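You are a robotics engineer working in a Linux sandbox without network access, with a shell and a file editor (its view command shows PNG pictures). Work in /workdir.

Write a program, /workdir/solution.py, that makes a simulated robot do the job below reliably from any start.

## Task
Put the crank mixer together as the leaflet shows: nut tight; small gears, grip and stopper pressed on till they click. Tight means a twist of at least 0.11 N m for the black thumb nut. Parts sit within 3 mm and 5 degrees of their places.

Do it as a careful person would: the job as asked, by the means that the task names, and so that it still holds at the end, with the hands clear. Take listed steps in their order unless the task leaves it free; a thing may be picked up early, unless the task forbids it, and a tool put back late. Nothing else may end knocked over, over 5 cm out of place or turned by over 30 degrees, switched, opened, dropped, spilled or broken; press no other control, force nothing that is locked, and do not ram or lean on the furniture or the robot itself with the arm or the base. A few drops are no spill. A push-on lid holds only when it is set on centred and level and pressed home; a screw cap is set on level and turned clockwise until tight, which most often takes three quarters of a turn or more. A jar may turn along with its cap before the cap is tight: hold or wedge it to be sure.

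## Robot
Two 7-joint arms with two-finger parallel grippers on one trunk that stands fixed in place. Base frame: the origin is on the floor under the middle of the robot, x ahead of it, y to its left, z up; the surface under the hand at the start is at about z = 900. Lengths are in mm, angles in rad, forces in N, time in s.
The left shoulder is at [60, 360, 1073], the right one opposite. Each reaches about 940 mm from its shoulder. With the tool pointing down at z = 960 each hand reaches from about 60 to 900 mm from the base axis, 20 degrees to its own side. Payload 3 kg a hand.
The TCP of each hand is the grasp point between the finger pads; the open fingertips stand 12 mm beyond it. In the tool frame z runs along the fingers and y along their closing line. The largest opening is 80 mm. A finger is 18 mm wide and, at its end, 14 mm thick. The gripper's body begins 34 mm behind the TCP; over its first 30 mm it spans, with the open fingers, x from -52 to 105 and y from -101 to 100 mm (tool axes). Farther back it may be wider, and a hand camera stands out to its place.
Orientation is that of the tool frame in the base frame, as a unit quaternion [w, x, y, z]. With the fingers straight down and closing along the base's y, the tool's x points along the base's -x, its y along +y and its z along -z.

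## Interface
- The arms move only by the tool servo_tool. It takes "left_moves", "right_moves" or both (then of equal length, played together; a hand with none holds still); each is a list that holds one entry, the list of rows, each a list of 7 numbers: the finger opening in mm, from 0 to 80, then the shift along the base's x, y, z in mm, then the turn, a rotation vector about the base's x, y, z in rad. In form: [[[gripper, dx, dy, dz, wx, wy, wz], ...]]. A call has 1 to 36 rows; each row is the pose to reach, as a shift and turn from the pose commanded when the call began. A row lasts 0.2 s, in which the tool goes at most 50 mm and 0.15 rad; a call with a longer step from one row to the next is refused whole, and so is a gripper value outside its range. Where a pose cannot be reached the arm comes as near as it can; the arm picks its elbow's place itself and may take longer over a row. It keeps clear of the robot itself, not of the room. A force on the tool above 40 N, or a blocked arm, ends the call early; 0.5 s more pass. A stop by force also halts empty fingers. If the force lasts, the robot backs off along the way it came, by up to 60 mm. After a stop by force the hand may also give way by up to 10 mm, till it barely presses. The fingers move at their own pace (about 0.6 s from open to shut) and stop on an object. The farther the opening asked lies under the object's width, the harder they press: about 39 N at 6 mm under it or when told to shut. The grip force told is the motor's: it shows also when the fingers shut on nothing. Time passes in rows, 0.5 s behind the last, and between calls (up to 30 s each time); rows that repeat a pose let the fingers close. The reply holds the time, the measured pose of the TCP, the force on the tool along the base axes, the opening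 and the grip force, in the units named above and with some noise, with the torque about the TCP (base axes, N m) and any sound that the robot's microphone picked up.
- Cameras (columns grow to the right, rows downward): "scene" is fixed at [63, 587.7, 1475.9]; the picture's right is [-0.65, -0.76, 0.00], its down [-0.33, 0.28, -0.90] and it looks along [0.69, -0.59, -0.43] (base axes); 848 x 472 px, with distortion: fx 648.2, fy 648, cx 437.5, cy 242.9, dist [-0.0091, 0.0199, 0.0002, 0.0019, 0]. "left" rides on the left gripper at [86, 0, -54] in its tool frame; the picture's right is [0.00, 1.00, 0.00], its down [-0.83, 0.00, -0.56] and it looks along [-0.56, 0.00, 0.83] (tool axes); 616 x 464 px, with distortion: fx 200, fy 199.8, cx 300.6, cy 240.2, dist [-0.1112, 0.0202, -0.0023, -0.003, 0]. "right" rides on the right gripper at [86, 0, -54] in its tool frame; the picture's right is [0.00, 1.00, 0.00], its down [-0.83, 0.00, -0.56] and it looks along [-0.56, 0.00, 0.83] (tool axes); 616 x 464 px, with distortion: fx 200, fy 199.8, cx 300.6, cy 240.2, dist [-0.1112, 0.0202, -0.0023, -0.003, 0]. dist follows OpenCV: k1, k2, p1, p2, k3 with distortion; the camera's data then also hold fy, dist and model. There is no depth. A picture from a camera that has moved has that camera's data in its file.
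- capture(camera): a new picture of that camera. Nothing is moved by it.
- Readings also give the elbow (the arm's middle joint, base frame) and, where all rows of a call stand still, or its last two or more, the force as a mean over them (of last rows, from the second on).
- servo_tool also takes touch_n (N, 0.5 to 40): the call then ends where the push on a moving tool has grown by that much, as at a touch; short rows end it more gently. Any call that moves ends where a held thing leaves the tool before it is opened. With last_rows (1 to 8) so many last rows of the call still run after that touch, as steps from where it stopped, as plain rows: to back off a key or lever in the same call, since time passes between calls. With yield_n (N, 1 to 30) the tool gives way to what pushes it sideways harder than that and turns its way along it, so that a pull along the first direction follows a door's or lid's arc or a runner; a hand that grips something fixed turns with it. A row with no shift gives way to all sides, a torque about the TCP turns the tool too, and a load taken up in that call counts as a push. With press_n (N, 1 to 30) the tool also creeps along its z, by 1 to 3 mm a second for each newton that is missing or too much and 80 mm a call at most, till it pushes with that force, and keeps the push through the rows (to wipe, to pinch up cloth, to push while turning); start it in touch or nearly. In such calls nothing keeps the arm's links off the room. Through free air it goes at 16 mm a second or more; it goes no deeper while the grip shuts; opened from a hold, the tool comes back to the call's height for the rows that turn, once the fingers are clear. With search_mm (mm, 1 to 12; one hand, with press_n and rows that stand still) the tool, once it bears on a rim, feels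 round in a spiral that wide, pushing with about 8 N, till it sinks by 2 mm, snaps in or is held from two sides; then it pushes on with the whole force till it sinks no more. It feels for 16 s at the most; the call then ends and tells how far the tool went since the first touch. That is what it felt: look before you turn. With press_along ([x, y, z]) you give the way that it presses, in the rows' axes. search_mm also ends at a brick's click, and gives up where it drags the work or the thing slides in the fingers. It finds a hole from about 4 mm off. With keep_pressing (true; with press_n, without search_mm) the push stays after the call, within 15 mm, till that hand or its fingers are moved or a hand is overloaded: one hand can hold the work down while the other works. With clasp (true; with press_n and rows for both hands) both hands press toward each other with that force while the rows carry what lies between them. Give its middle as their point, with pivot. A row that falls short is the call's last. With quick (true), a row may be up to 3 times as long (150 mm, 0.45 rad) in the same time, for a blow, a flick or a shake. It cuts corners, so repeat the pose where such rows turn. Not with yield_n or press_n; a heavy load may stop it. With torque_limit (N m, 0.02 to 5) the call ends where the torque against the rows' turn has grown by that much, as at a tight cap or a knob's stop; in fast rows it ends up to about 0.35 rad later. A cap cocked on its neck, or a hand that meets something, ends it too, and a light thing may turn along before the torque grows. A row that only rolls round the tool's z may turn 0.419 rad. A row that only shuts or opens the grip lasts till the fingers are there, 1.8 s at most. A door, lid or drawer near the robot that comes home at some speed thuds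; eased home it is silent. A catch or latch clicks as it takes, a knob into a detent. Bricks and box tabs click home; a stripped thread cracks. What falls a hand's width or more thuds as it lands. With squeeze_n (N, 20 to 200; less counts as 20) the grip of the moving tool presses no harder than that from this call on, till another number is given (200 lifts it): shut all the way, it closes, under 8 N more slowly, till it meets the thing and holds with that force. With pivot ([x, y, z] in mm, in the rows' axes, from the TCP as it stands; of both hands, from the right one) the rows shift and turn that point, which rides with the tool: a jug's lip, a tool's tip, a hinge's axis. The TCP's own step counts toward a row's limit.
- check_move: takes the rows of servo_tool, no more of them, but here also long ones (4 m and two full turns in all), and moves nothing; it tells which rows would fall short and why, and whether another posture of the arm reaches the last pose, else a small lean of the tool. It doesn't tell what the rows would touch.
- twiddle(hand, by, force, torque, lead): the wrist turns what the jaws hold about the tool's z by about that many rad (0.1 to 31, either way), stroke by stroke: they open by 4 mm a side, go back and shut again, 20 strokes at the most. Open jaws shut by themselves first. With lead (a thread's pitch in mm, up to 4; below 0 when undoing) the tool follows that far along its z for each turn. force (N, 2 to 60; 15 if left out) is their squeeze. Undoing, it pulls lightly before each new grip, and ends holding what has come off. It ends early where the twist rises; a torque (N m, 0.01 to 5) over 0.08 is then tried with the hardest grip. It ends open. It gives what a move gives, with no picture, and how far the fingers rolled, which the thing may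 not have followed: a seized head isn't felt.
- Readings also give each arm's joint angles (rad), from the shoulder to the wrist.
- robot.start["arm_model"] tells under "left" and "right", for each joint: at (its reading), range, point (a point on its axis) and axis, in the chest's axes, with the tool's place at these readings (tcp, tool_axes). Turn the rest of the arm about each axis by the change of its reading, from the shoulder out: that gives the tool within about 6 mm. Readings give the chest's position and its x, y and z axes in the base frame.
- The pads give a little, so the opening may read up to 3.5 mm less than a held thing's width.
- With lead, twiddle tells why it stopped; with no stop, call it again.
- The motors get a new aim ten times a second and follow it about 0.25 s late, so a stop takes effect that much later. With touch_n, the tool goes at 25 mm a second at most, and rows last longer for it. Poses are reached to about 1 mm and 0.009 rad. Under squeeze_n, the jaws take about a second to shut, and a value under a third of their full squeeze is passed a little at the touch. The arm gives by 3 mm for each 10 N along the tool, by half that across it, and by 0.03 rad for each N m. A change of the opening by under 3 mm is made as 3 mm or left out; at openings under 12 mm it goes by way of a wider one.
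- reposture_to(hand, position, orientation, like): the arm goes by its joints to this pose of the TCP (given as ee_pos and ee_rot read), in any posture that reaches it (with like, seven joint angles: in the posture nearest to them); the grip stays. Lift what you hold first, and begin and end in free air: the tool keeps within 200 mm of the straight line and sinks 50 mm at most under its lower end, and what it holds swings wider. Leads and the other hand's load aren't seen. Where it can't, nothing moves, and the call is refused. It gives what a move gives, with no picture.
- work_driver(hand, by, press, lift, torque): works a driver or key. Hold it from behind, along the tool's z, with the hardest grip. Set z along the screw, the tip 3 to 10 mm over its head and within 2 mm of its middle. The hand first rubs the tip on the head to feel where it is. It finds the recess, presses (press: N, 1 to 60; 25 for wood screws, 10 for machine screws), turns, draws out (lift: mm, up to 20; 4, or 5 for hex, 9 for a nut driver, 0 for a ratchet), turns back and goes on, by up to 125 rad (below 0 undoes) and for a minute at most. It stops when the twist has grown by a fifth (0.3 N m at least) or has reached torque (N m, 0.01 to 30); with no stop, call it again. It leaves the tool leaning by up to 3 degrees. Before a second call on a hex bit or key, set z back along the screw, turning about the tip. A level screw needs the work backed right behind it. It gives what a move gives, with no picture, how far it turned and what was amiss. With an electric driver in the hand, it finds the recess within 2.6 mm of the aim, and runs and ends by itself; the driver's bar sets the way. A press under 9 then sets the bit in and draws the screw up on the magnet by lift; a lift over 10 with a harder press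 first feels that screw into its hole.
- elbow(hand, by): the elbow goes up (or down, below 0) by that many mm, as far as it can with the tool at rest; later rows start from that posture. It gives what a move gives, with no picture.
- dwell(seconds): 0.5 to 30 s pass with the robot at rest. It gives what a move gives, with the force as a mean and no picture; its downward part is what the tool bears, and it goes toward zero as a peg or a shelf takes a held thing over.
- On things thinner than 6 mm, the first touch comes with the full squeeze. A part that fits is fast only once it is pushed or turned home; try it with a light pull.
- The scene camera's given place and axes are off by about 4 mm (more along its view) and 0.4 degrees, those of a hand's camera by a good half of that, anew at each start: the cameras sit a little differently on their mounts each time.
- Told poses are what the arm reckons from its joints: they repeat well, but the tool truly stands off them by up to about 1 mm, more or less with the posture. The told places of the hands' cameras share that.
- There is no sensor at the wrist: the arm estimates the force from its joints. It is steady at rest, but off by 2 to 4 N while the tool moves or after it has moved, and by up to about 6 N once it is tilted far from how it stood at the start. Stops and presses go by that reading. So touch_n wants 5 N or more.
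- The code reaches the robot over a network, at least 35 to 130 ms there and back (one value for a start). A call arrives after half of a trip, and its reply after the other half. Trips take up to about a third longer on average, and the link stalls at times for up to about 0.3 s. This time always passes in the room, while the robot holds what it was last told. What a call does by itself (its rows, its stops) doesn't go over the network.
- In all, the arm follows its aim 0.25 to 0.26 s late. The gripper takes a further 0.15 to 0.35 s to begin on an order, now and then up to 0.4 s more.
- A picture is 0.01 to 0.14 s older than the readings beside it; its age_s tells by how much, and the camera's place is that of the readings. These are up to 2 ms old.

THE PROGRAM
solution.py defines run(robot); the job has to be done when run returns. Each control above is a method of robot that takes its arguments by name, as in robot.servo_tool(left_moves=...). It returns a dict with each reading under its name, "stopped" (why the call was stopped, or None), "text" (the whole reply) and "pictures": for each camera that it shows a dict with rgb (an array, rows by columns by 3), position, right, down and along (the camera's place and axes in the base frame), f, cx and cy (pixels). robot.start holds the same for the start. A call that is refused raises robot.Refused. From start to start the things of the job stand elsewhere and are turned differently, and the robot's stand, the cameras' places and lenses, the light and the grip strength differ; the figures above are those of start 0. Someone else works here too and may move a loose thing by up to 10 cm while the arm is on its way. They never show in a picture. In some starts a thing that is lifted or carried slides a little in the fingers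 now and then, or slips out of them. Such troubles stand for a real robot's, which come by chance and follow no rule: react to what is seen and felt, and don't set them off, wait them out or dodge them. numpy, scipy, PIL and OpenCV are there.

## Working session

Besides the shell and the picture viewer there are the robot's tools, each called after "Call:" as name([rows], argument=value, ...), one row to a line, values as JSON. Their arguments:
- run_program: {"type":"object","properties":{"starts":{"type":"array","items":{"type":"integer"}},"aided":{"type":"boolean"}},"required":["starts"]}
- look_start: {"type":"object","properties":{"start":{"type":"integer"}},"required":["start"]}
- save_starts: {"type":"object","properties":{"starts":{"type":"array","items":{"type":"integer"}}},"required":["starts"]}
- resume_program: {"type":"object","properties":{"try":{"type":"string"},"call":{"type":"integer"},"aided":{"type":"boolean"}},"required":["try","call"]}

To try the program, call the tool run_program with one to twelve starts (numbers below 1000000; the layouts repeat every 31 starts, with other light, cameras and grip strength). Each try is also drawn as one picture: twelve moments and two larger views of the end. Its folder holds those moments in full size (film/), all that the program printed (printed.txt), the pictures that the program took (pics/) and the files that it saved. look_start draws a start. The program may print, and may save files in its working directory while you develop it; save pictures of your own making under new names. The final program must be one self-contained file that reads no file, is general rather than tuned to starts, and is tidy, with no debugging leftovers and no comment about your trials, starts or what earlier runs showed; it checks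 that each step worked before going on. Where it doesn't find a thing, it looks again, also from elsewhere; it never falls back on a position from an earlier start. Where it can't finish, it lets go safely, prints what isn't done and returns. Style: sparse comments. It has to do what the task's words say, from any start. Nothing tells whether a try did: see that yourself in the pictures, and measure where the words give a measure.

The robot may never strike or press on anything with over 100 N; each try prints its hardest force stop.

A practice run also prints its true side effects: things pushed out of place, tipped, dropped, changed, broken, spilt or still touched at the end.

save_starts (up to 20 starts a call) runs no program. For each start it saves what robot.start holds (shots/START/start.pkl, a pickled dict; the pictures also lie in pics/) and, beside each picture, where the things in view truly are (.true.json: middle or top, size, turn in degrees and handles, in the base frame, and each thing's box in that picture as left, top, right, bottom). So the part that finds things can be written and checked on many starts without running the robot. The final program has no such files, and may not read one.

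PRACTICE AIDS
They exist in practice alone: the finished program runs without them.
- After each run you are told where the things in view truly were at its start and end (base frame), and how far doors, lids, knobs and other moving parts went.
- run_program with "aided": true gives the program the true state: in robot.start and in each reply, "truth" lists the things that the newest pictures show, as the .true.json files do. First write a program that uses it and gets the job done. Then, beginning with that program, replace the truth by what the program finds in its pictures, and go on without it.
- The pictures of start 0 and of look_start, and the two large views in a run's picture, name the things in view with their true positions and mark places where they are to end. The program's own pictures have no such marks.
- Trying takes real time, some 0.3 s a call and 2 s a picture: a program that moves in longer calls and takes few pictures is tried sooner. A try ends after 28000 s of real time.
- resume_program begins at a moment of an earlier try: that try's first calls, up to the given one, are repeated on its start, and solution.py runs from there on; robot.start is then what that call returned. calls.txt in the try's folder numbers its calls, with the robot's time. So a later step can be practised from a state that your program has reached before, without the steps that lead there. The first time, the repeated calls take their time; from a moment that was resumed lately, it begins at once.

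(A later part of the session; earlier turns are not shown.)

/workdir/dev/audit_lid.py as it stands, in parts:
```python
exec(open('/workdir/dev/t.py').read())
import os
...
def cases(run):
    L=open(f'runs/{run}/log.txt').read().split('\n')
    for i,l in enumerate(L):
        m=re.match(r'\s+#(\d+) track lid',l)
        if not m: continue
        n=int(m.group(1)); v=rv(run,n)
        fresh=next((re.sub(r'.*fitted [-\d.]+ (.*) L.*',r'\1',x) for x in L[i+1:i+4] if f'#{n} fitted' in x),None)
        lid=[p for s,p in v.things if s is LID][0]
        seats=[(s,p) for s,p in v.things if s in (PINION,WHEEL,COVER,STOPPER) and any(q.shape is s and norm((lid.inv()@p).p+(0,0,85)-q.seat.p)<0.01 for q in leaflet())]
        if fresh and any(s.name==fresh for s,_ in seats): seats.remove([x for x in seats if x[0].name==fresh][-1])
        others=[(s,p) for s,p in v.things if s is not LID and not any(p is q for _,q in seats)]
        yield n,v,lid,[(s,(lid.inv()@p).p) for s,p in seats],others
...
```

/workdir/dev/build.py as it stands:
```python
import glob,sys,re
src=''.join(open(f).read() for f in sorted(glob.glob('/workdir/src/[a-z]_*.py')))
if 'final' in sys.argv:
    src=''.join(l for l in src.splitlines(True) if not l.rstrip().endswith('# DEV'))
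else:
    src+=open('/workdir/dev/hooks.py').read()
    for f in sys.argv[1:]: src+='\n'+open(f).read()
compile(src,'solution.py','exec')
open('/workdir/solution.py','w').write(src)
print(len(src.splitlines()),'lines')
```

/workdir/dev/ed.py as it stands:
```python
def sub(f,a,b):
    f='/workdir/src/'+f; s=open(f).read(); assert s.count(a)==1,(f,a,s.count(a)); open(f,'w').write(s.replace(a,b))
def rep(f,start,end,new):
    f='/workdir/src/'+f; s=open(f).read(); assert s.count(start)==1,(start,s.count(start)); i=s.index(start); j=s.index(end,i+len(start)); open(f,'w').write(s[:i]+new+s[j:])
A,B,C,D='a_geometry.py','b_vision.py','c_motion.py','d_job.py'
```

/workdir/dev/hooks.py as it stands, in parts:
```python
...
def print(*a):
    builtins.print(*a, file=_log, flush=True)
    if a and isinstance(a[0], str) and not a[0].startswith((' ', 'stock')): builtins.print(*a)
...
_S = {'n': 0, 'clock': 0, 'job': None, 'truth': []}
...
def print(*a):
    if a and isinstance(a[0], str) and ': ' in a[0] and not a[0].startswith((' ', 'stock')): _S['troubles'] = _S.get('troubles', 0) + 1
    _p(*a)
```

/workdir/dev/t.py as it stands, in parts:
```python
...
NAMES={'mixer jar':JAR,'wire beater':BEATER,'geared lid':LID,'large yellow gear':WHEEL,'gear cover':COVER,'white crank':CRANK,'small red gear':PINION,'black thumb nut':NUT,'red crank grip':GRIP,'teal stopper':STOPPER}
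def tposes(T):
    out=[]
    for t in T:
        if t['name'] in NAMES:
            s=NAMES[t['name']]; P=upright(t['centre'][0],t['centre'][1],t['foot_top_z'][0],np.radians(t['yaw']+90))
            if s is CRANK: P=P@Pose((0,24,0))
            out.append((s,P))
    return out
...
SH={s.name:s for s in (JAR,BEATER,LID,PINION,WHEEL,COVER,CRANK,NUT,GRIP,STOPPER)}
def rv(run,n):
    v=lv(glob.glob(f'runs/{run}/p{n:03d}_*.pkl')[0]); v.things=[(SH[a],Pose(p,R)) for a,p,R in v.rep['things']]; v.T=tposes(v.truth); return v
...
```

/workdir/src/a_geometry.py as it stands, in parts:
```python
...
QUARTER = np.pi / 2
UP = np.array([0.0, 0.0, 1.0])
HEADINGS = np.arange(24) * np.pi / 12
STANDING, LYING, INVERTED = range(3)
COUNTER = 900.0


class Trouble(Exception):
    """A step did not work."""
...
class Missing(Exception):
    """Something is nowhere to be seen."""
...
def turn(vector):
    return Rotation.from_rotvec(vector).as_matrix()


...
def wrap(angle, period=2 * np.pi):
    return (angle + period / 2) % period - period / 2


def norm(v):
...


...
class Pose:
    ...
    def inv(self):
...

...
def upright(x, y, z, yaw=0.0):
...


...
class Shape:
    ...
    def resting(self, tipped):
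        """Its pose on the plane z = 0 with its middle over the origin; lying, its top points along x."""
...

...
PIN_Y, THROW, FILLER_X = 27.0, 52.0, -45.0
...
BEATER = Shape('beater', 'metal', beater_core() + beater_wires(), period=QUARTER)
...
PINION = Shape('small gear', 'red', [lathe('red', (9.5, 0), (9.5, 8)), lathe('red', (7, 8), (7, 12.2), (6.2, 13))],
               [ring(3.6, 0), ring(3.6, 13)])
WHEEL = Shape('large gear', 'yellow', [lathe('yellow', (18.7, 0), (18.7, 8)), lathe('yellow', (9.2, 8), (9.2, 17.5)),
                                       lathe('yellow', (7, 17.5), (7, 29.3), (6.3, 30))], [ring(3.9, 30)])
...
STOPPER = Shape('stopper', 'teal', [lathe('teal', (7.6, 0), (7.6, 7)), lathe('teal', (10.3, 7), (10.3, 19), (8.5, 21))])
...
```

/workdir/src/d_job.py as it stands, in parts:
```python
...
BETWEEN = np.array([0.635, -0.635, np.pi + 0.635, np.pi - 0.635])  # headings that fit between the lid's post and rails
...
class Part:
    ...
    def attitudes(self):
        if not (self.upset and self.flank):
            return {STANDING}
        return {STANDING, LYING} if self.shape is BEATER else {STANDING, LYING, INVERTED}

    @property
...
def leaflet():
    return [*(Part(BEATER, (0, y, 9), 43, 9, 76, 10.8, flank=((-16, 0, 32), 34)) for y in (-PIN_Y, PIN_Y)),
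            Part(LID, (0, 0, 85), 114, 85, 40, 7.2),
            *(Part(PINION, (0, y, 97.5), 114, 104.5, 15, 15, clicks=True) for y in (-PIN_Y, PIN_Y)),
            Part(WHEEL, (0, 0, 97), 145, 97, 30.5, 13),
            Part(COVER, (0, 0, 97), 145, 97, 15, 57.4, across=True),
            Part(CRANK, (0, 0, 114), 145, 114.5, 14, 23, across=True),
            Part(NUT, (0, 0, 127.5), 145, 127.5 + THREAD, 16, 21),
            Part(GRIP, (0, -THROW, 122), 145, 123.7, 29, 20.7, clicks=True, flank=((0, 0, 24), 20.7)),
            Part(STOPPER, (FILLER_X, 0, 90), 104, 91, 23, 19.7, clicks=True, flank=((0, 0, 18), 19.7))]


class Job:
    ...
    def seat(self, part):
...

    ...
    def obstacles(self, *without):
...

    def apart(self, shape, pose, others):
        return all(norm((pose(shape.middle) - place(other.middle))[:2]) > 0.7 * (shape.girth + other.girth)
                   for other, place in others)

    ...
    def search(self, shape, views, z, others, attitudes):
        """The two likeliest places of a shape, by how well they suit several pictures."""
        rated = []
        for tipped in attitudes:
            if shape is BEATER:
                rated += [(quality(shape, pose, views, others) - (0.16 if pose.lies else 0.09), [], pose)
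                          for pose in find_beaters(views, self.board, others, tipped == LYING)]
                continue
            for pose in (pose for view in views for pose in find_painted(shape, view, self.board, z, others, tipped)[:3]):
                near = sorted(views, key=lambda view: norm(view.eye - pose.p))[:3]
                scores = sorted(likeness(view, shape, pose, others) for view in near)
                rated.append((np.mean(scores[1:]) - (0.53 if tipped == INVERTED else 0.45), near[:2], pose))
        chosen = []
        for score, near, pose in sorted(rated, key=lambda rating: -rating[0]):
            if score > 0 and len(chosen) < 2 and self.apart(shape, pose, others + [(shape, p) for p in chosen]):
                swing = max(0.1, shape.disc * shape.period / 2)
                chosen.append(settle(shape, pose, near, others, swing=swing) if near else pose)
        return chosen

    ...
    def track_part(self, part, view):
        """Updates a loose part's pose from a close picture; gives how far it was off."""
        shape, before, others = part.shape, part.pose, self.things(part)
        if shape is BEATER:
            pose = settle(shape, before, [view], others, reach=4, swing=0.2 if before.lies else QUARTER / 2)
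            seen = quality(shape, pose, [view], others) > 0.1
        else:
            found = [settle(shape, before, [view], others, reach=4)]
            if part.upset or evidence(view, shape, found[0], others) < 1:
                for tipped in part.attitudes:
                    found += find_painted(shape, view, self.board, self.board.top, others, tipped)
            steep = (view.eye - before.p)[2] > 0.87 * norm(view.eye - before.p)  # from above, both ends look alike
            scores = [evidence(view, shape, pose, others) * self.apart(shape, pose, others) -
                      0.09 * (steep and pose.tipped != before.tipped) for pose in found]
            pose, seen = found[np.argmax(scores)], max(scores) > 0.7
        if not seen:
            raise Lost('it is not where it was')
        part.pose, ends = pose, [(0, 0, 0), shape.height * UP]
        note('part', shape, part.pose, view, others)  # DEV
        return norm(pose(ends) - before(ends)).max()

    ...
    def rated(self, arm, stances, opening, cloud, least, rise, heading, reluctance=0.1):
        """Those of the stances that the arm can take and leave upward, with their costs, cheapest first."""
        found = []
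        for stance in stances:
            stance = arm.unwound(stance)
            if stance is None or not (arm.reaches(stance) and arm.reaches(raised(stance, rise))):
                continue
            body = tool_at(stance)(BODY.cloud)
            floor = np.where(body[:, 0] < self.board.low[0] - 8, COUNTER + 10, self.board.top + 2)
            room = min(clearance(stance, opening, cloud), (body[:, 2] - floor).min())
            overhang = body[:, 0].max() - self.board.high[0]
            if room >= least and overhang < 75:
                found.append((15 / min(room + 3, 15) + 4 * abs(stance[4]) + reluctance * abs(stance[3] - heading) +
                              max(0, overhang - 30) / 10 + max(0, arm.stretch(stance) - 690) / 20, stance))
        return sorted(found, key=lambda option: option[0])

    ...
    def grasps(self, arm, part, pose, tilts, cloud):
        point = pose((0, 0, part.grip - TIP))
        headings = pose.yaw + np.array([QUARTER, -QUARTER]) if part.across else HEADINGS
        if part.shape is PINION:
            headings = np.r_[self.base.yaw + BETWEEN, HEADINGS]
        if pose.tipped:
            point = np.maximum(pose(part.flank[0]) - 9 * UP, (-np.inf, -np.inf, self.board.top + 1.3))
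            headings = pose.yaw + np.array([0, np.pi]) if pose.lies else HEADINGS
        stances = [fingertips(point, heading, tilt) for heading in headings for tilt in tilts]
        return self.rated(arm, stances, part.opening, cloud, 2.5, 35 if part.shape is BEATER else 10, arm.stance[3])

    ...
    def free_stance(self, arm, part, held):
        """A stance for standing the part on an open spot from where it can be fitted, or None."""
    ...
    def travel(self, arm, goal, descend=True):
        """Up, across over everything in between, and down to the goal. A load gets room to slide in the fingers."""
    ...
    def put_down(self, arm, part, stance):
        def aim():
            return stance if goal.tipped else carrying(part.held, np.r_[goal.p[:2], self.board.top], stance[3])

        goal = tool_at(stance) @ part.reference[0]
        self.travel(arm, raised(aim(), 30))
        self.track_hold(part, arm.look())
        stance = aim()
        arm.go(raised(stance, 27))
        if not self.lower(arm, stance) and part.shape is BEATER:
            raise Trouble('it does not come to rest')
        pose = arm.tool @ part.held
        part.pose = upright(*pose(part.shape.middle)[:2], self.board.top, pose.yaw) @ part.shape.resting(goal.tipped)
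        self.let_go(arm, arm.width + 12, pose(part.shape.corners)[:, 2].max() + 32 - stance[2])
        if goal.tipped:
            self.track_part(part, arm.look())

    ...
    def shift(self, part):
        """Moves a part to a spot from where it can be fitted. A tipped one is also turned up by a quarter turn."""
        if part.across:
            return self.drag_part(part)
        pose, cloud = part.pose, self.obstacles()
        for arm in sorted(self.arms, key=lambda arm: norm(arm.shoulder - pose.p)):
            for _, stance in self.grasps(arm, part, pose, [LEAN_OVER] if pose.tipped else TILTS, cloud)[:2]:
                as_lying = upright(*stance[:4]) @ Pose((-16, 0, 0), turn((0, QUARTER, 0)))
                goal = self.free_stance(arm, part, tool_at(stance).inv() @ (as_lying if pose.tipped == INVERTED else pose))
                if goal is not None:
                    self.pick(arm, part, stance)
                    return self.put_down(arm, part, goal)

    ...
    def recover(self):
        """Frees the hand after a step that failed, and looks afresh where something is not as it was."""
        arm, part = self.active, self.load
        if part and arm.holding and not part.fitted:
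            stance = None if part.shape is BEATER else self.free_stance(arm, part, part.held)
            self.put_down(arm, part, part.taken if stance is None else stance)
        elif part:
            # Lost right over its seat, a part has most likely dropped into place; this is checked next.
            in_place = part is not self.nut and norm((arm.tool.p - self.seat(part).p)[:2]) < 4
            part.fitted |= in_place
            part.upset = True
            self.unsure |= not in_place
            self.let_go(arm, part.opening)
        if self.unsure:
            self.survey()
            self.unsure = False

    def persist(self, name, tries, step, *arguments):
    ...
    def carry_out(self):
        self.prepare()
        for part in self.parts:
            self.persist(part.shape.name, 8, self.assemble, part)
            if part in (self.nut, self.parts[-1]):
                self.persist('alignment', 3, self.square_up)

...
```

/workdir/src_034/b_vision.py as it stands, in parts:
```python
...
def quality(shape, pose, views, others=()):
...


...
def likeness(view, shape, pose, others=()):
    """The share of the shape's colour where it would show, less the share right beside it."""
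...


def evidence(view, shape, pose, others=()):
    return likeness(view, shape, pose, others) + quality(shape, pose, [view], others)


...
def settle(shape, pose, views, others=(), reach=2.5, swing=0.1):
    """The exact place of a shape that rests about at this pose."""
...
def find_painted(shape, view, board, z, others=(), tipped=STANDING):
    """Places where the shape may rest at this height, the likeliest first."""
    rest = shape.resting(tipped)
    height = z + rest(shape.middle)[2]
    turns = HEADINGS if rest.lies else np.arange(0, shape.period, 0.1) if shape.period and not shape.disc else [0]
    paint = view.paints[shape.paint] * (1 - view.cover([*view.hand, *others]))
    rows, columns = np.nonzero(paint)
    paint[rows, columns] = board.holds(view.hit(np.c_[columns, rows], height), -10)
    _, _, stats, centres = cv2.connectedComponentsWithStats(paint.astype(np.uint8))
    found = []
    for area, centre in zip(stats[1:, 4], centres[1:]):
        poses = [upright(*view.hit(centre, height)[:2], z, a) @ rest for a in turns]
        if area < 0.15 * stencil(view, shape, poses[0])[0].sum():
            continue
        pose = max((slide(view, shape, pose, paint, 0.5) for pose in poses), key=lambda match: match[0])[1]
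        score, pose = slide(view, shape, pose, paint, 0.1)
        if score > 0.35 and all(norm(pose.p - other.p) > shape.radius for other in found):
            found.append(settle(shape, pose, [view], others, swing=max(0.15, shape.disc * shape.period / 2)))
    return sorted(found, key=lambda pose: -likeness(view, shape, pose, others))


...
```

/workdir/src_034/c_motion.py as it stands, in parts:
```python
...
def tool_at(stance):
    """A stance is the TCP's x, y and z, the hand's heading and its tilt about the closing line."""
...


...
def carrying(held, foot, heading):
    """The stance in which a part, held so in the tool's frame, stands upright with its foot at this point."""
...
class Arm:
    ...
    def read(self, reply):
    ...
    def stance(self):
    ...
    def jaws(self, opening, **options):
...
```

```bash
cd /workdir; python3 - <<'E'
exec(open('dev/ed.py').read())
sub(D,"114, 104.5, 15, 15, clicks=True) for y in (-PIN_Y, PIN_Y)),","114, 104.5, 15, 15, clicks=True, flank=((0, 0, 11), 15))\n              for y in (-PIN_Y, PIN_Y)),")
sub(D,"""        if part.shape is PINION:
            headings, opening = goal.yaw + BETWEEN, part.gripped
""","""        if part.shape is PINION and goal.p[2] > self.seat(self.lid).p[2]:
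            headings, opening = goal.yaw + BETWEEN, part.gripped
""")
sub(D,"""            part.upset = True
            self.unsure |= not in_place
""","""            for twin in self.parts:
                twin.upset |= twin.shape is part.shape
            self.unsure |= not in_place
""")
E
cat > dev/x_flip.py <<'E'
_bring1 = Job.bring_over
_S['most'] = 16
_S['flips'] = 2
def bring_over(self, arm, part):
    if part.shape is PINION and _S['flips'] > (part is self.parts[3]):
        _S['flips'] -= 1
        rng = np.random.default_rng(int(abs(arm.tool.p).sum() * 100))
        cloud = self.obstacles()
        spots = self.board.spots(10, 45)
        for spot in rng.permutation(spots):
            if norm((cloud - spot)[:, :2]).min() < 45 or abs(spot[1] - self.base.p[1]) > 300 or spot[0] > self.board.middle[0] + 40: continue
            o = self.rated(arm, [np.r_[spot + rng.uniform(62, 80) * UP, h, -rng.uniform(1.4, 1.6)] for h in HEADINGS], 35, cloud, 8, 80, arm.stance[3], 1)
            if o: break
        print('   dev drop at', o[0][1])
        self.travel(arm, o[0][1]); arm.jaws(40)
        raise Trouble('it slipped out of the fingers (dev)')
    return _bring1(self, arm, part)
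Job.bring_over = bring_over
_asm = Job.assemble
def assemble(self, part):
    if part.shape is WHEEL: raise Missing('dev end')
    return _asm(self, part)
Job.assemble = assemble
E
python3 dev/build.py dev/x_flip.py
```

```text
1759 lines
```

Call:
run_program(starts=[162,163,165,168], aided=true)

```text
start 162: the program ran to its end; ended at 336 s after 171 calls; force stops 0; side effects: none; picture: runs/037_start162/film.png
truly, at the start (base frame, mm): mixer jar middle [660.0, -60.0, 1010.0], turned -90.0 degrees; wire beater middle [785.0, 65.0, 1013.0], turned -90.0 degrees; wire beater middle [700.0, 65.0, 1013.0], turned -90.0 degrees; geared lid middle [730.0, 215.0, 991.0], turned -90.0 degrees; large yellow gear middle [590.0, 100.0, 979.0], turned -90.0 degrees; gear cover middle [755.0, -220.0, 973.0], turned -90.0 degrees; white crank middle [615.0, -219.0, 976.0], turned -90.0 degrees; small red gear middle [590.0, 255.0, 970.0], turned -90.0 degrees; small red gear middle [590.0, 190.0, 970.0], turned -90.0 degrees; black thumb nut middle [615.0, -330.0, 972.0], turned -90.0 degrees; red crank grip middle [755.0, -330.0, 980.0], turned -90.0 degrees; teal stopper middle [685.0, -395.0, 974.0], turned -90.0 degrees; pastry board middle [685.0, -60.0, 942.0], turned -90.0 degrees
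truly, at the end (base frame, mm): mixer jar middle [660.0, -60.0, 1010.0], turned -90.0 degrees; wire beater middle [660.0, -33.0, 1023.0], turned -89.0 degrees; wire beater middle [660.0, -87.0, 1023.0], turned -90.0 degrees; geared lid middle [661.0, -60.0, 1076.0], turned -90.0 degrees; large yellow gear middle [590.0, 100.0, 979.0], turned -90.0 degrees; gear cover middle [755.0, -220.0, 973.0], turned -90.0 degrees; white crank middle [615.0, -219.0, 976.0], turned -90.0 degrees; small red gear middle [660.0, -87.0, 1068.0], turned -89.0 degrees; small red gear middle [542.0, 281.0, 972.0], turned 74.0 degrees; black thumb nut middle [615.0, -330.0, 972.0], turned -90.0 degrees; red crank grip middle [755.0, -330.0, 980.0], turned -90.0 degrees; teal stopper middle [685.0, -395.0, 974.0], turned -90.0 degrees; silicone spatula middle [590.0, 620.0, 906.0], turned -90.0 degrees; kitchen scale middle [750.0, 420.0, 909.0], turned -90.0 degrees
truly, parts that move: kitchen scale tare button slides from 0 (shut) to 2 (open) mm: -0 at the start, -0 to -0 on the way, -0 at the end; dial turns from 0 (shut) to 355 (open) degrees: 0 at the start, 0 to 0 on the way, 0 at the end
small gear: it slipped out of the fingers (dev)
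small gear: it has been moved
small gear: it has been moved
small gear: it has been moved
small gear: it has been moved
small gear: it has been moved
small gear: it has been moved
small gear: it has been moved
small gear: it has been moved
Stopped: gave up on the small gear. Not fitted: small gear, large gear, cover, crank, nut, grip, stopper

start 163: the program ran to its end; ended at 399 s after 191 calls; force stops 0; side effects: none; picture: runs/037_start163/film.png
truly, at the start (base frame, mm): mixer jar middle [710.0, 40.0, 1010.0], turned -90.0 degrees; wire beater middle [835.0, 165.0, 1013.0], turned -90.0 degrees; wire beater middle [750.0, 165.0, 1013.0], turned -90.0 degrees; geared lid middle [780.0, 315.0, 991.0], turned -90.0 degrees; large yellow gear middle [640.0, 200.0, 979.0], turned -90.0 degrees; gear cover middle [805.0, -120.0, 973.0], turned -90.0 degrees; white crank middle [665.0, -119.0, 976.0], turned -90.0 degrees; small red gear middle [640.0, 355.0, 970.0], turned -90.0 degrees; small red gear middle [640.0, 290.0, 970.0], turned -90.0 degrees; black thumb nut middle [665.0, -230.0, 972.0], turned -90.0 degrees; red crank grip middle [805.0, -230.0, 980.0], turned -90.0 degrees; teal stopper middle [735.0, -295.0, 974.0], turned -90.0 degrees
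truly, at the end (base frame, mm): mixer jar middle [681.0, 35.0, 1010.0], turned -90.0 degrees; wire beater middle [680.0, 61.0, 1023.0], turned -90.0 degrees; wire beater middle [681.0, 8.0, 1022.0], turned -90.0 degrees; geared lid middle [680.0, 34.0, 1076.0], turned -89.0 degrees; large yellow gear middle [640.0, 200.0, 979.0], turned -90.0 degrees; gear cover middle [805.0, -120.0, 973.0], turned -90.0 degrees; white crank middle [665.0, -119.0, 976.0], turned -90.0 degrees; small red gear middle [680.0, 61.0, 1068.0], turned -58.0 degrees; small red gear middle [681.0, 8.0, 1068.0], turned -83.0 degrees; black thumb nut middle [665.0, -230.0, 972.0], turned -90.0 degrees; red crank grip middle [805.0, -230.0, 980.0], turned -90.0 degrees; teal stopper middle [735.0, -295.0, 974.0], turned -90.0 degrees; kitchen scale tare button middle [714.0, 465.0, 919.0], slid to -0.0 (shut 0.0, open 2.0)
truly, parts that move: kitchen scale tare button slides from 0 (shut) to 2 (open) mm: -0 at the start, -0 to -0 on the way, -0 at the end; dial turns from 0 (shut) to 355 (open) degrees: 0 at the start, 0 to 0 on the way, 0 at the end
small gear: it slipped out of the fingers (dev)
small gear: it slipped out of the fingers (dev)
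small gear: it has been moved
small gear: it has been moved
Stopped: dev end. Not fitted: large gear, cover, crank, nut, grip, stopper

start 165: the program ran to its end; ended at 337 s after 160 calls; force stops 0; side effects: none; picture: runs/037_start165/film.png
truly, at the start (base frame, mm): mixer jar middle [660.0, -10.0, 1010.0], turned -90.0 degrees; wire beater middle [785.0, 115.0, 1013.0], turned -90.0 degrees; wire beater middle [700.0, 115.0, 1013.0], turned -90.0 degrees; geared lid middle [730.0, 265.0, 991.0], turned -90.0 degrees; large yellow gear middle [590.0, 150.0, 979.0], turned -90.0 degrees; gear cover middle [755.0, -170.0, 973.0], turned -90.0 degrees; white crank middle [615.0, -169.0, 976.0], turned -90.0 degrees; small red gear middle [590.0, 305.0, 970.0], turned -90.0 degrees; small red gear middle [590.0, 240.0, 970.0], turned -90.0 degrees; black thumb nut middle [615.0, -280.0, 972.0], turned -90.0 degrees; red crank grip middle [755.0, -280.0, 980.0], turned -90.0 degrees; teal stopper middle [685.0, -345.0, 974.0], turned -90.0 degrees
truly, at the end (base frame, mm): mixer jar middle [660.0, -10.0, 1010.0], turned -90.0 degrees; wire beater middle [660.0, 17.0, 1022.0], turned -90.0 degrees; wire beater middle [660.0, -37.0, 1022.0], turned -90.0 degrees; geared lid middle [660.0, -10.0, 1076.0], turned -90.0 degrees; large yellow gear middle [590.0, 150.0, 979.0], turned -90.0 degrees; gear cover middle [755.0, -170.0, 973.0], turned -90.0 degrees; white crank middle [615.0, -169.0, 976.0], turned -90.0 degrees; small red gear middle [660.0, 17.0, 1068.0], turned -133.0 degrees; small red gear middle [660.0, -37.0, 1068.0], turned -38.0 degrees; black thumb nut middle [615.0, -280.0, 972.0], turned -90.0 degrees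; red crank grip middle [755.0, -280.0, 980.0], turned -90.0 degrees; teal stopper middle [685.0, -345.0, 974.0], turned -90.0 degrees; silicone spatula middle [590.0, 670.0, 906.0], turned -90.0 degrees; kitchen scale middle [750.0, 470.0, 909.0], turned -90.0 degrees
truly, parts that move: kitchen scale tare button slides from 0 (shut) to 2 (open) mm: -0 at the start, -0 to -0 on the way, -0 at the end; dial turns from 0 (shut) to 355 (open) degrees: 0 at the start, 0 to 0 on the way, 0 at the end
small gear: it slipped out of the fingers (dev)
small gear: it slipped out of the fingers (dev)
Stopped: dev end. Not fitted: large gear, cover, crank, nut, grip, stopper

start 168: the program ran to its end; ended at 337 s after 181 calls; force stops 0; side effects: none; picture: runs/037_start168/film.png
truly, at the start (base frame, mm): mixer jar middle [660.0, 90.0, 1010.0], turned -90.0 degrees; wire beater middle [785.0, 215.0, 1013.0], turned -90.0 degrees; wire beater middle [700.0, 215.0, 1013.0], turned -90.0 degrees; geared lid middle [730.0, 365.0, 991.0], turned -90.0 degrees; large yellow gear middle [590.0, 250.0, 979.0], turned -90.0 degrees; gear cover middle [755.0, -70.0, 973.0], turned -90.0 degrees; white crank middle [615.0, -69.0, 976.0], turned -90.0 degrees; small red gear middle [590.0, 405.0, 970.0], turned -90.0 degrees; small red gear middle [590.0, 340.0, 970.0], turned -90.0 degrees; black thumb nut middle [615.0, -180.0, 972.0], turned -90.0 degrees; red crank grip middle [755.0, -180.0, 980.0], turned -90.0 degrees; teal stopper middle [685.0, -245.0, 974.0], turned -90.0 degrees; kitchen scale tare button middle [664.0, 515.0, 919.0], slid to -0.0 (shut 0.0, open 2.0); pastry board middle [685.0, 90.0, 942.0], turned -90.0 degrees
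truly, at the end (base frame, mm): mixer jar middle [651.0, 85.0, 1010.0], turned -89.0 degrees; wire beater middle [650.0, 112.0, 1023.0], turned -88.0 degrees; wire beater middle [651.0, 58.0, 1023.0], turned -89.0 degrees; geared lid middle [650.0, 84.0, 1076.0], turned -90.0 degrees; large yellow gear middle [590.0, 250.0, 979.0], turned -90.0 degrees; gear cover middle [755.0, -70.0, 973.0], turned -90.0 degrees; white crank middle [615.0, -69.0, 976.0], turned -90.0 degrees; small red gear middle [650.0, 112.0, 1068.0], turned -92.0 degrees; small red gear middle [651.0, 58.0, 1068.0], turned -34.0 degrees; black thumb nut middle [615.0, -180.0, 972.0], turned -90.0 degrees; red crank grip middle [755.0, -180.0, 980.0], turned -90.0 degrees; teal stopper middle [685.0, -245.0, 974.0], turned -90.0 degrees; kitchen scale tare button middle [664.0, 515.0, 919.0], slid to -0.0 (shut 0.0, open 2.0); pastry board middle [685.0, 90.0, 942.0], turned -90.0 degrees; kitchen scale middle [750.0, 570.0, 909.0], turned -90.0 degrees
truly, parts that move: kitchen scale tare button slides from 0 (shut) to 2 (open) mm: -0 at the start, -0 to -0 on the way, -0 at the end; dial turns from 0 (shut) to 355 (open) degrees: 0 at the start, 0 to 0 on the way, 0 at the end
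small gear: it slipped out of the fingers (dev)
small gear: it has been moved
small gear: it has been moved
small gear: the arm was stopped in row 17 (left hand): the arm was blocked (forearm on something outside); the commanded pose is now the measured one
Stopped: dev end. Not fitted: large gear, cover, crank, nut, grip, stopper
```

```bash
cd /workdir; for s in 162 163 165 168; do echo "=== $s"; sed -n '/dev drop/,$p' runs/037_start$s/log.txt | grep -v "check jar\|track lid\|heard\|aim off\|press\|top dz\|hold q" | cut -c1-150 | sed 's/small gear/sg/g' | head -26; done
```

```text
=== 162
   dev drop at [ 665.    231.   1036.52    1.05   -1.4 ]
sg: it slipped out of the fingers (dev)
stock top 964.9 bias 0.7 missing [] cpu 22: sg err [-4.7 -7.4 10.4] TIPPED1 59 (6.0)
 t169 left plan sg [590.22 254.76 979.9   -0.63   0.  ]
   #29 part sg L0.80 q0.45 err [0.2 0.4 0.9]
   #30 part sg L0.87 q0.47 err [-0.1  0.1  0.9]
 t214 left lower dz -0.0 F-1.0 w15.5
   #34 fitted 1.37 sg L0.00 q0.48 err [ 1.6 -0.7 -0.6]
   #35 part sg L0.87 q0.49 err [-1.1 -0.6 13.9] TIPPED2 111 (6.0)
sg: it has been moved
   #36 part sg L0.86 q0.39 err [-0.4 -0.4 13.9] TIPPED2 97 (6.0)
   #37 part sg L0.86 q0.34 err [-0.5 -0.3 13.9] TIPPED2 94 (6.0)
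 t252 left lower dz -1.9 F1.7 w15.5
   #40 part sg L0.87 q0.27 err [-3.8 -0.4  2.4] tilt 105 TIPPED1 -151 (-76.0)
 t257 left wandered [ 0.29 -0.49 -0.25  2.21 -0.13  1.4  -0.21]
 t258 left raised [ 0.11 -0.48 -0.1   2.22 -0.05  1.4  -0.27]
   #41 part sg L0.80 q0.39 err [-1.3 -0.2  2.4] tilt 105 TIPPED1 -151 (-76.0)
   #42 part sg L0.84 q0.36 err [-1.8 -0.3  2.4] tilt 105 TIPPED1 -150 (-76.0)
 t280 left lower dz -0.0 F1.4 w15.8
   #45 part sg L0.84 q0.38 err [-1.9  0.6  2.4] tilt 105 TIPPED1 -1 (74.0)
   #46 part sg L0.64 q0.28 err [-2.5 -0.4 -0.6] tilt 105 TIPPED2 -42 (74.0)
sg: it has been moved
   #47 part sg L0.82 q0.42 err [-0.2  0.6  2.4] tilt 105 TIPPED1 -1 (74.0)
sg: it has been moved
   #48 part sg L0.65 q0.29 err [-2.3 -1.1 -0.6] tilt 105 TIPPED2 -41 (74.0)
sg: it has been moved
=== 163
   dev drop at [ 721.    261.   1043.02   -2.36   -1.42]
sg: it slipped out of the fingers (dev)
stock top 964.3 bias -0.1 missing [] cpu 22: sg err [-0.8  2.6  0.3]; sg err [-1.3  2.   0.3]; large gear err [-0.6  2.2  0.3]
 t197 left plan sg [691.16 233.56 979.3    0.66   0.  ]
   #31 part sg L0.81 q0.50 err [1.6 1.9 0.3]
   #32 part sg L0.80 q0.48 err [1.  1.8 0.3]
 t244 left lower dz -0.0 F0.3 w15.8
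   #36 fitted 1.36 sg L0.00 q0.47 err [ 2.7  0.8 -1.2]
 t258 left plan sg [638.7  356.97 979.3   -0.6    0.  ]
 t262 left wandered [-0.44 -0.51  0.33  2.21  0.16  1.41 -0.47]
 t263 left raised [-0.07 -0.48  0.03  2.22  0.01  1.4  -0.34]
   #37 part sg L0.82 q0.44 err [-0.8  1.1  0.3]
   #38 part sg L0.87 q0.45 err [-0.7  1.1  0.3]
   dev drop at [ 711.    281.   1026.89    1.05   -1.49]
sg: it slipped out of the fingers (dev)
stock top 964.3 bias -0.1 missing [] cpu 26: sg err [ 1.1  4.  -2.2] tilt 90; large gear err [-0.3  2.3  0.3]
 odd {('small red gear', (705.0, 269.0, 973.0), 90)}
 t298 left plan sg [706.09 272.99 979.3   -0.61   0.  ]
   #44 part sg L0.61 q0.30 err [-3.6 -1.4  0.8] tilt 90 TIPPED1 155 (-30.0)
sg: it has been moved
   #45 part sg L0.72 q0.50 err [-2.1  2.   0.8] tilt 90 TIPPED1 59 (-30.0)
sg: it has been moved
   #46 part sg L0.75 q0.46 err [1.2 0.7 0.8] tilt 90 TIPPED1 60 (-30.0)
   #47 part sg L0.69 q0.49 err [1.4 0.9 0.8] tilt 90 TIPPED1 60 (-30.0)
 t356 left lower dz 3.1 F-0.3 w15.5
 t358 left plan sg [597.85 265.29 979.3   -0.61   0.  ]
=== 165
   dev drop at [ 569.    229.   1028.9     0.26   -1.44]
sg: it slipped out of the fingers (dev)
stock top 964.1 bias -0.1 missing [] cpu 23: 
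 t170 left plan sg [603.   238.49 979.1   -0.64   0.  ]
   #29 part sg L0.79 q0.47 err [-1.1  0.3  0.1]
   #30 part sg L0.85 q0.48 err [-1.1  0.5  0.1]
 t216 left lower dz 0.0 F-0.2 w15.8
   #34 fitted 1.35 sg L0.00 q0.47 err [ 0.3 -0.4 -1.4]
 t228 left plan sg [589.3  305.25 979.1   -2.52   0.  ]
   #35 part sg L0.86 q0.48 err [-0.6 -0.4  0.1]
   #36 part sg L0.88 q0.50 err [-0.7 -0.4  0.1]
   dev drop at [ 629.     99.   1044.03   -3.67   -1.41]
   t247.7 ! left hand out of reach, approached as far as the arm can: row 9 (row 9: joint 2, 5 at its end (1 is at the shoulder); short by 9.0 mm and 
sg: it slipped out of the fingers (dev)
 t258 left wandered [-1.55  1.24  2.26  2.12 -0.89  1.93  0.53]
 t263 left raised [-0.07 -0.47  0.04  2.21  0.01  1.4  -0.33]
stock top 964.1 bias -0.1 missing [] cpu 25: 
 t276 right plan sg [595.83 118.48 979.1   -1.05   0.  ]
   #42 part sg L0.82 q0.54 err [-0.4  0.1  0.1]
   #43 part sg L0.80 q0.54 err [-0.2  0.2  0.1]
 t320 right lower dz -0.4 F-0.5 w15.6
   #47 fitted 1.40 sg L0.00 q0.52 err [ 0.9 -0.3 -1.4]
Stopped: dev end. Not fitted: large gear, cover, crank, nut, grip, stopper
=== 168
   dev drop at [ 703.    309.   1041.48    1.05   -1.5 ]
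sg: it slipped out of the fingers (dev)
stock top 964.1 bias 0.5 missing [] cpu 25: sg err [ 0.5  0.4 -1.4] tilt 105
 odd {('small red gear', (700.0, 303.0, 972.0), 105)}
 t185 left plan sg [700.53 303.36 979.1   -0.61   0.  ]
   #31 part sg L0.79 q0.47 err [-2.2  0.6  1.6] tilt 105 TIPPED1 70 (-44.0)
sg: it has been moved
   #32 part sg L0.74 q0.32 err [-1.6  0.8 -1.4] tilt 105 TIPPED2 54 (-44.0)
sg: it has been moved
   #33 part sg L0.76 q0.32 err [-1.6  1.1 -1.4] tilt 105 TIPPED2 53 (-44.0)
   #34 part sg L0.80 q0.32 err [-1.4  1.  -1.4] tilt 105 TIPPED2 47 (-44.0)
 t240 left lower dz -1.3 F1.7 w16.2
   #37 part sg L0.87 q0.43 err [ 0.7 -0.2  0.1]
 t242 left plan sg [551.69 303.95 979.1    0.66   0.  ]
 t246 left wandered [ 1.19 -0.85 -0.84  2.17 -0.59  1.61  0.23]
 t248 left raised [ 0.37 -0.5  -0.32  2.21 -0.15  1.41 -0.18]
   #38 part sg L0.73 q0.44 err [0.2 0.2 0.1]
   #39 part sg L0.79 q0.44 err [-0.2  0.1  0.1]
 t267 left lower dz -0.1 F0.5 w15.7
   #43 fitted 1.31 sg L0.00 q0.45 err [ 0.8 -0.2 -1.4]
 t280 left plan sg [589.19 405.11 979.1   -0.6    0.  ]
   #44 part sg L0.89 q0.49 err [-0.3 -0.   0.1]
   #45 part sg L0.86 q0.47 err [-0.5 -0.   0.1]
   dev drop at [ 593.    339.   1043.02   -0.79   -1.43]
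   t294.7 ! the left forearm leant on something, up to 18 N stopped in row 17 (left hand): the arm was blocked (forearm on something outside); the com
sg: the arm was stopped in row 17 (left hand): the arm was blocked (forearm on something outside); the commanded pose is now the measured one
```

```bash
cd /workdir; python3 - <<'E'
exec(open('dev/ed.py').read())
sub(A,"STANDING, LYING, INVERTED = range(3)\n","STANDING, LYING, INVERTED = range(3)\nSLUMPED = 7 / 6  # in quarter turns: a small gear that lies on its teeth and its hub\n")
sub(D,"""        return {STANDING, LYING} if self.shape is BEATER else {STANDING, LYING, INVERTED}
""","""        return {STANDING, LYING} | {BEATER: set(), PINION: {SLUMPED, INVERTED}}.get(self.shape, {INVERTED})
""")
sub(B,"""    found = []
    for area, centre in zip""","""    stubby = shape.height < 2 * shape.radius  # lying, its outline doesn't tell which way it points
    swing = np.pi if rest.lies and stubby else max(0.15, shape.disc * shape.period / 2)
    found = []
    for area, centre in zip""")
sub(B,"found.append(settle(shape, pose, [view], others, swing=max(0.15, shape.disc * shape.period / 2)))","found.append(settle(shape, pose, [view], others, swing=swing))")
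E
cat > /tmp/a7.py <<'E'
exec(open('/workdir/dev/t.py').read())
print(STOPPER.height,STOPPER.radius)
for run in ('037_start162','037_start163','037_start168'):
  L=open(f'runs/{run}/log.txt').read(); L=L[L.index('dev drop'):]
  for n in [int(x) for x in re.findall(r'#(\d+) part small gear',L)][:17]:
    v=rv(run,n); me=min([p for s,p in v.things if s is PINION],key=lambda p:norm((p.p-v.tool.p)[:2]))
    t=min([t for t in v.truth if t['name']=='small red gear'],key=lambda t:norm((t['centre']-me.p)[:2]))
    c=np.array(t['centre']); B=type('B',(),{'holds':lambda s,xy,m=0: norm(xy[...,:2]-c[:2])<30})()
    out=[]; t0=time.time()
    for a in (STANDING,LYING,SLUMPED,INVERTED):
        f=find_painted(PINION,v,B,v.rep['top'],[],a)
        out.append((likeness(v,PINION,f[0]),quality(PINION,f[0],[v]),np.degrees(f[0].yaw)) if f else (0,0,0))
    d=v.eye-c; o=np.array(out)
    print(run[-3:],n,'tilt',t['tilt'],'foot',t['foot_top_z'][0]-t['foot_top_z'][1],f'd{norm(d):.0f} s{d[2]/norm(d):.2f}',' '.join(f'{a+b:.2f}/{b:.2f}'+(f'@{y:.0f}' if i in (1,2) else '') for i,(a,b,y) in enumerate(out)),'->','SLUI'[(o[:,0]+o[:,1]).argmax()],'SLUI'[(o[:,0]+2*o[:,1]).argmax()])
E
python3 /tmp/a7.py
```

```text
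21.0 10.300000000000002
162 29 tilt 0 foot -13.0 d140 s0.79 1.24/0.45 1.17/0.34@119 1.22/0.37@-36 1.16/0.31 -> S S
162 30 tilt 0 foot -13.0 d127 s0.74 1.34/0.47 1.25/0.36@-39 1.29/0.40@-37 1.16/0.30 -> S S
162 35 tilt 0 foot -13.0 d258 s0.99 1.35/0.50 0.85/0.26@43 1.19/0.35@51 1.36/0.49 -> I S
162 36 tilt 0 foot -13.0 d160 s0.98 1.17/0.39 0.81/0.28@53 1.01/0.30@60 1.25/0.39 -> I I
162 37 tilt 0 foot -13.0 d140 s0.98 1.09/0.35 0.79/0.23@61 0.95/0.27@32 1.19/0.34 -> I I
162 40 tilt 105 foot -27.0 d107 s0.17 0.67/0.18 1.15/0.27@-151 1.20/0.38@-152 0.35/0.12 -> U U
162 41 tilt 105 foot -27.0 d144 s0.76 0.97/0.31 1.19/0.38@-155 1.23/0.43@-152 1.16/0.35 -> U U
162 42 tilt 105 foot -27.0 d128 s0.70 0.93/0.26 1.19/0.36@-150 1.25/0.40@-152 1.08/0.29 -> U U
162 45 tilt 105 foot -26.0 d135 s0.73 0.95/0.27 1.14/0.37@-4 1.15/0.31@173 1.08/0.29 -> U L
162 46 tilt 105 foot -26.0 d157 s0.99 0.85/0.28 0.83/0.26@-8 1.26/0.46@-1 0.93/0.28 -> U U
162 47 tilt 105 foot -26.0 d158 s0.99 0.88/0.24 1.24/0.42@-1 1.25/0.45@-2 0.79/0.21 -> U U
162 48 tilt 105 foot -26.0 d157 s0.99 0.88/0.29 0.79/0.29@-2 1.23/0.44@-1 0.94/0.29 -> U U
162 49 tilt 105 foot -26.0 d158 s0.99 0.88/0.22 1.21/0.40@-1 1.26/0.46@-2 0.86/0.20 -> U U
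162 50 tilt 105 foot -26.0 d156 s0.99 0.87/0.31 0.78/0.31@-3 1.20/0.45@-0 0.92/0.31 -> U U
162 51 tilt 105 foot -26.0 d157 s0.99 0.88/0.24 1.22/0.41@-1 1.30/0.47@-2 0.85/0.21 -> U U
162 52 tilt 105 foot -26.0 d157 s0.99 0.89/0.32 0.77/0.31@-3 1.21/0.46@-1 0.94/0.32 -> U U
163 31 tilt 0 foot -13.0 d191 s0.89 1.30/0.50 1.18/0.36@38 1.20/0.37@19 1.34/0.45 -> I S
163 32 tilt 0 foot -13.0 d128 s0.74 1.28/0.48 1.24/0.35@-170 1.21/0.36@62 1.16/0.30 -> S S
163 37 tilt 0 foot -13.0 d144 s0.79 1.26/0.44 1.21/0.32@-38 1.23/0.36@-36 1.20/0.31 -> S S
163 38 tilt 0 foot -13.0 d129 s0.73 1.33/0.45 1.23/0.33@-37 1.26/0.37@-38 1.15/0.29 -> S S
163 44 tilt 90 foot -24.0 d141 s0.78 0.88/0.31 1.24/0.49@59 1.15/0.40@56 0.83/0.28 -> L L
163 45 tilt 90 foot -24.0 d145 s0.76 0.85/0.27 1.22/0.50@59 0.96/0.33@-25 0.92/0.31 -> L L
163 46 tilt 90 foot -24.0 d158 s0.99 0.66/0.22 1.21/0.46@60 1.04/0.34@60 0.74/0.22 -> L L
163 47 tilt 90 foot -24.0 d138 s0.99 0.74/0.26 1.18/0.49@60 1.04/0.34@61 0.79/0.25 -> L L
163 50 tilt 0 foot -13.0 d143 s0.78 1.24/0.45 1.22/0.35@-36 1.21/0.37@-27 1.23/0.34 -> S S
163 51 tilt 0 foot -13.0 d129 s0.73 1.27/0.45 1.22/0.32@-31 1.26/0.37@-31 1.15/0.28 -> S S
168 31 tilt 105 foot -27.0 d136 s0.79 0.90/0.23 1.26/0.47@70 1.22/0.47@62 0.90/0.27 -> L L
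168 32 tilt 105 foot -27.0 d155 s0.99 1.02/0.33 0.87/0.32@60 1.33/0.50@60 1.06/0.32 -> U U
168 33 tilt 105 foot -27.0 d155 s0.98 1.04/0.33 0.92/0.33@60 1.33/0.49@60 1.07/0.32 -> U U
168 34 tilt 105 foot -27.0 d136 s0.98 0.99/0.33 0.93/0.37@58 1.36/0.49@59 1.12/0.32 -> U U
168 37 tilt 0 foot -13.0 d100 s0.21 1.30/0.43 0.70/0.19@51 0.77/0.13@-93 0.62/0.12 -> S S
168 38 tilt 0 foot -13.0 d138 s0.79 1.17/0.44 1.13/0.30@23 1.21/0.33@27 1.14/0.31 -> U S
168 39 tilt 0 foot -13.0 d123 s0.73 1.23/0.44 1.21/0.33@-159 1.25/0.33@53 1.10/0.26 -> U S
168 44 tilt 0 foot -13.0 d223 s0.92 1.36/0.49 1.17/0.33@-46 1.25/0.36@-47 1.34/0.44 -> S S
168 45 tilt 0 foot -13.0 d124 s0.73 1.32/0.47 1.23/0.32@-36 1.29/0.39@-38 1.16/0.29 -> S S
168 48 tilt 0 foot -13.0 d139 s0.79 1.29/0.46 1.21/0.34@-31 1.27/0.39@-43 1.21/0.33 -> S S
168 49 tilt 0 foot -13.0 d125 s0.73 1.31/0.46 1.23/0.33@-37 1.28/0.39@-36 1.16/0.30 -> S S
```

```bash
cd /workdir; python3 - <<'E'
exec(open('dev/ed.py').read())
sub(B,"""    stubby = shape.height < 2 * shape.radius  # lying, its outline doesn't tell which way it points
    swing = np.pi if rest.lies and stubby else max(0.15, shape.disc * shape.period / 2)
""","""    swing = np.pi if rest.lies and shape is PINION else max(0.15, shape.disc * shape.period / 2)
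""")
rep(D,"""            if part.upset or evidence(view, shape, found[0], others) < 1:""","""        if not seen:""","""            if part.upset or evidence(view, shape, found[0], others) < 1:
                steep = (view.eye - before.p)[2] > 0.87 * norm(view.eye - before.p)  # from above, both ends look alike
                for tipped in part.attitudes - {STANDING if before.tipped == INVERTED else INVERTED} if steep else part.attitudes:
                    found += find_painted(shape, view, self.board, self.board.top, others, tipped)
            pose = max(found, key=lambda pose: self.apart(shape, pose, others) * evidence(view, shape, pose, others, 3))
            seen = self.apart(shape, pose, others) and evidence(view, shape, pose, others) > 0.7
""")
sub(D,"""                for tipped in part.attitudes - {STANDING if before.tipped == INVERTED else INVERTED} if steep else part.attitudes:
""","""                flipped = {STANDING if before.tipped == INVERTED else INVERTED} if steep else set()
                for tipped in part.attitudes - flipped:
""")
sub(B,"""def evidence(view, shape, pose, others=()):
    return likeness(view, shape, pose, others) + quality(shape, pose, [view], others)
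""","""def evidence(view, shape, pose, others=(), edge_weight=1):
    return likeness(view, shape, pose, others) + edge_weight * quality(shape, pose, [view], others)
""")
sub(D,"""                rated.append((np.mean(scores[1:]) - (0.53 if tipped == INVERTED else 0.45), near[:2], pose))
""","""                least = 0.6 if tipped and shape is PINION else 0.53 if tipped == INVERTED else 0.45
                rated.append((np.mean(scores[1:]) - least, near[:2], pose))
""")
sub(D,"""                as_lying = upright(*stance[:4]) @ Pose((-16, 0, 0), turn((0, QUARTER, 0)))
                goal = self.free_stance(arm, part, tool_at(stance).inv() @ (as_lying if pose.tipped == INVERTED else pose))
""","""                as_lying = upright(*stance[:4]) @ Pose((-16, 0, 0), turn((0, QUARTER, 0)))
                start = as_lying if pose.tipped == INVERTED else self.resting(part.shape, pose, pose.tipped)
                goal = self.free_stance(arm, part, tool_at(stance).inv() @ start)
""")
sub(D,"""        pose = arm.tool @ part.held
        part.pose = upright(*pose(part.shape.middle)[:2], self.board.top, pose.yaw) @ part.shape.resting(goal.tipped)
""","""        pose = arm.tool @ part.held
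        part.pose = self.resting(part.shape, pose, goal.tipped)
""")
sub(D,"""            return stance if goal.tipped else carrying(part.held, np.r_[goal.p[:2], self.board.top], stance[3])
""","""            if goal.tipped or part.shape is PINION:
                return stance
            return carrying(part.held, np.r_[goal.p[:2], self.board.top], stance[3])
""")
sub(D,"""    def apart(self, shape, pose, others):""","""    def resting(self, shape, pose, tipped):
        return upright(*pose(shape.middle)[:2], self.board.top, pose.yaw) @ shape.resting(tipped)

    def apart(self, shape, pose, others):""")
sub(D,"self.persist(part.shape.name, 8, self.assemble, part)","self.persist(part.shape.name, 12, self.assemble, part)")
E
cat > /tmp/a8.py <<'E'
exec(open('/workdir/dev/t.py').read())
import collections
res=collections.Counter()
for run in sys.argv[1:]:
  L=open(f'runs/{run}/log.txt').read()
  for n,name in re.findall(r'#(\d+) part (grip|stopper|small gear) ',L):
    v=rv(run,int(n)); S=SH[name]; tn=[k for k,s in NAMES.items() if s is S][0]
    T=[t for t in v.truth if t['name']==tn]
    if not T: continue
    t=min(T,key=lambda t:norm((t['centre']-v.tool.p)[:2])); c=np.array(t['centre'])
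    if S is PINION and not run.startswith('037') and not run.endswith('1'): continue
    if c[2]>1000: continue
    true=round(t['tilt']/90); B=type('B',(),{'holds':lambda s,xy,m=0: norm(xy[...,:2]-c[:2])<30})()
    d=v.eye-c; steep=d[2]/norm(d)>0.87
    A=[0,1,2]+[SLUMPED]*(S is PINION)
    if steep: A.remove(0 if true==2 else 2)
    F=[p for a in A for p in find_painted(S,v,B,v.rep['top'],[],a)]
    if not F: print(run,n,'none'); continue
    lq=np.array([(likeness(v,S,p),quality(S,p,[v])) for p in F])
    pick=[F[(lq@(1,w)).argmax()] for w in (1,3)]
    ok=tuple(p.tipped==true for p in pick); res[name,true,ok]+=1
    if not ok[1]: print(run,n,name,t['tilt'],f'{d[2]/norm(d):.2f}',[p.tipped for p in F],lq.T)
    if true==1 and abs(wrap(pick[0].yaw-pick[1].yaw))>0.3: print(run,n,name,'yaw differs',[round(np.degrees(p.yaw)) for p in pick])
for k in sorted(res): print(k,res[k])
E
python3 /tmp/a8.py 025_start1 025_start3 025_start5 025_start12 026_start1 > /tmp/o1 2>&1 & python3 /tmp/a8.py 026_start3 026_start5 017_start11 021_start12 022_start20 032_start144 033_start136 > /tmp/o2 2>&1; wait; cat /tmp/o1 /tmp/o2
```

```text
('grip', 0, (True, True)) 10
('grip', 1, (True, True)) 10
('grip', 2, (True, True)) 17
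('small gear', 0, (True, True)) 4
('stopper', 0, (True, True)) 4
('stopper', 2, (True, True)) 12
026_start3 117 stopper 90 0.93 [0, 1] [[0.86 0.88]
 [0.42 0.41]]
026_start5 100 stopper 90 0.16 [2] [[0.75]
 [0.22]]
026_start5 102 stopper 90 0.88 [0, 1] [[0.9  0.9 ]
 [0.53 0.5 ]]
('grip', 0, (True, True)) 20
('grip', 1, (True, True)) 7
('small gear', 0, (True, True)) 4
('stopper', 0, (True, True)) 18
('stopper', 1, (False, False)) 2
('stopper', 1, (False, True)) 1
('stopper', 1, (True, False)) 1
('stopper', 1, (True, True)) 6
('stopper', 2, (True, True)) 7
```

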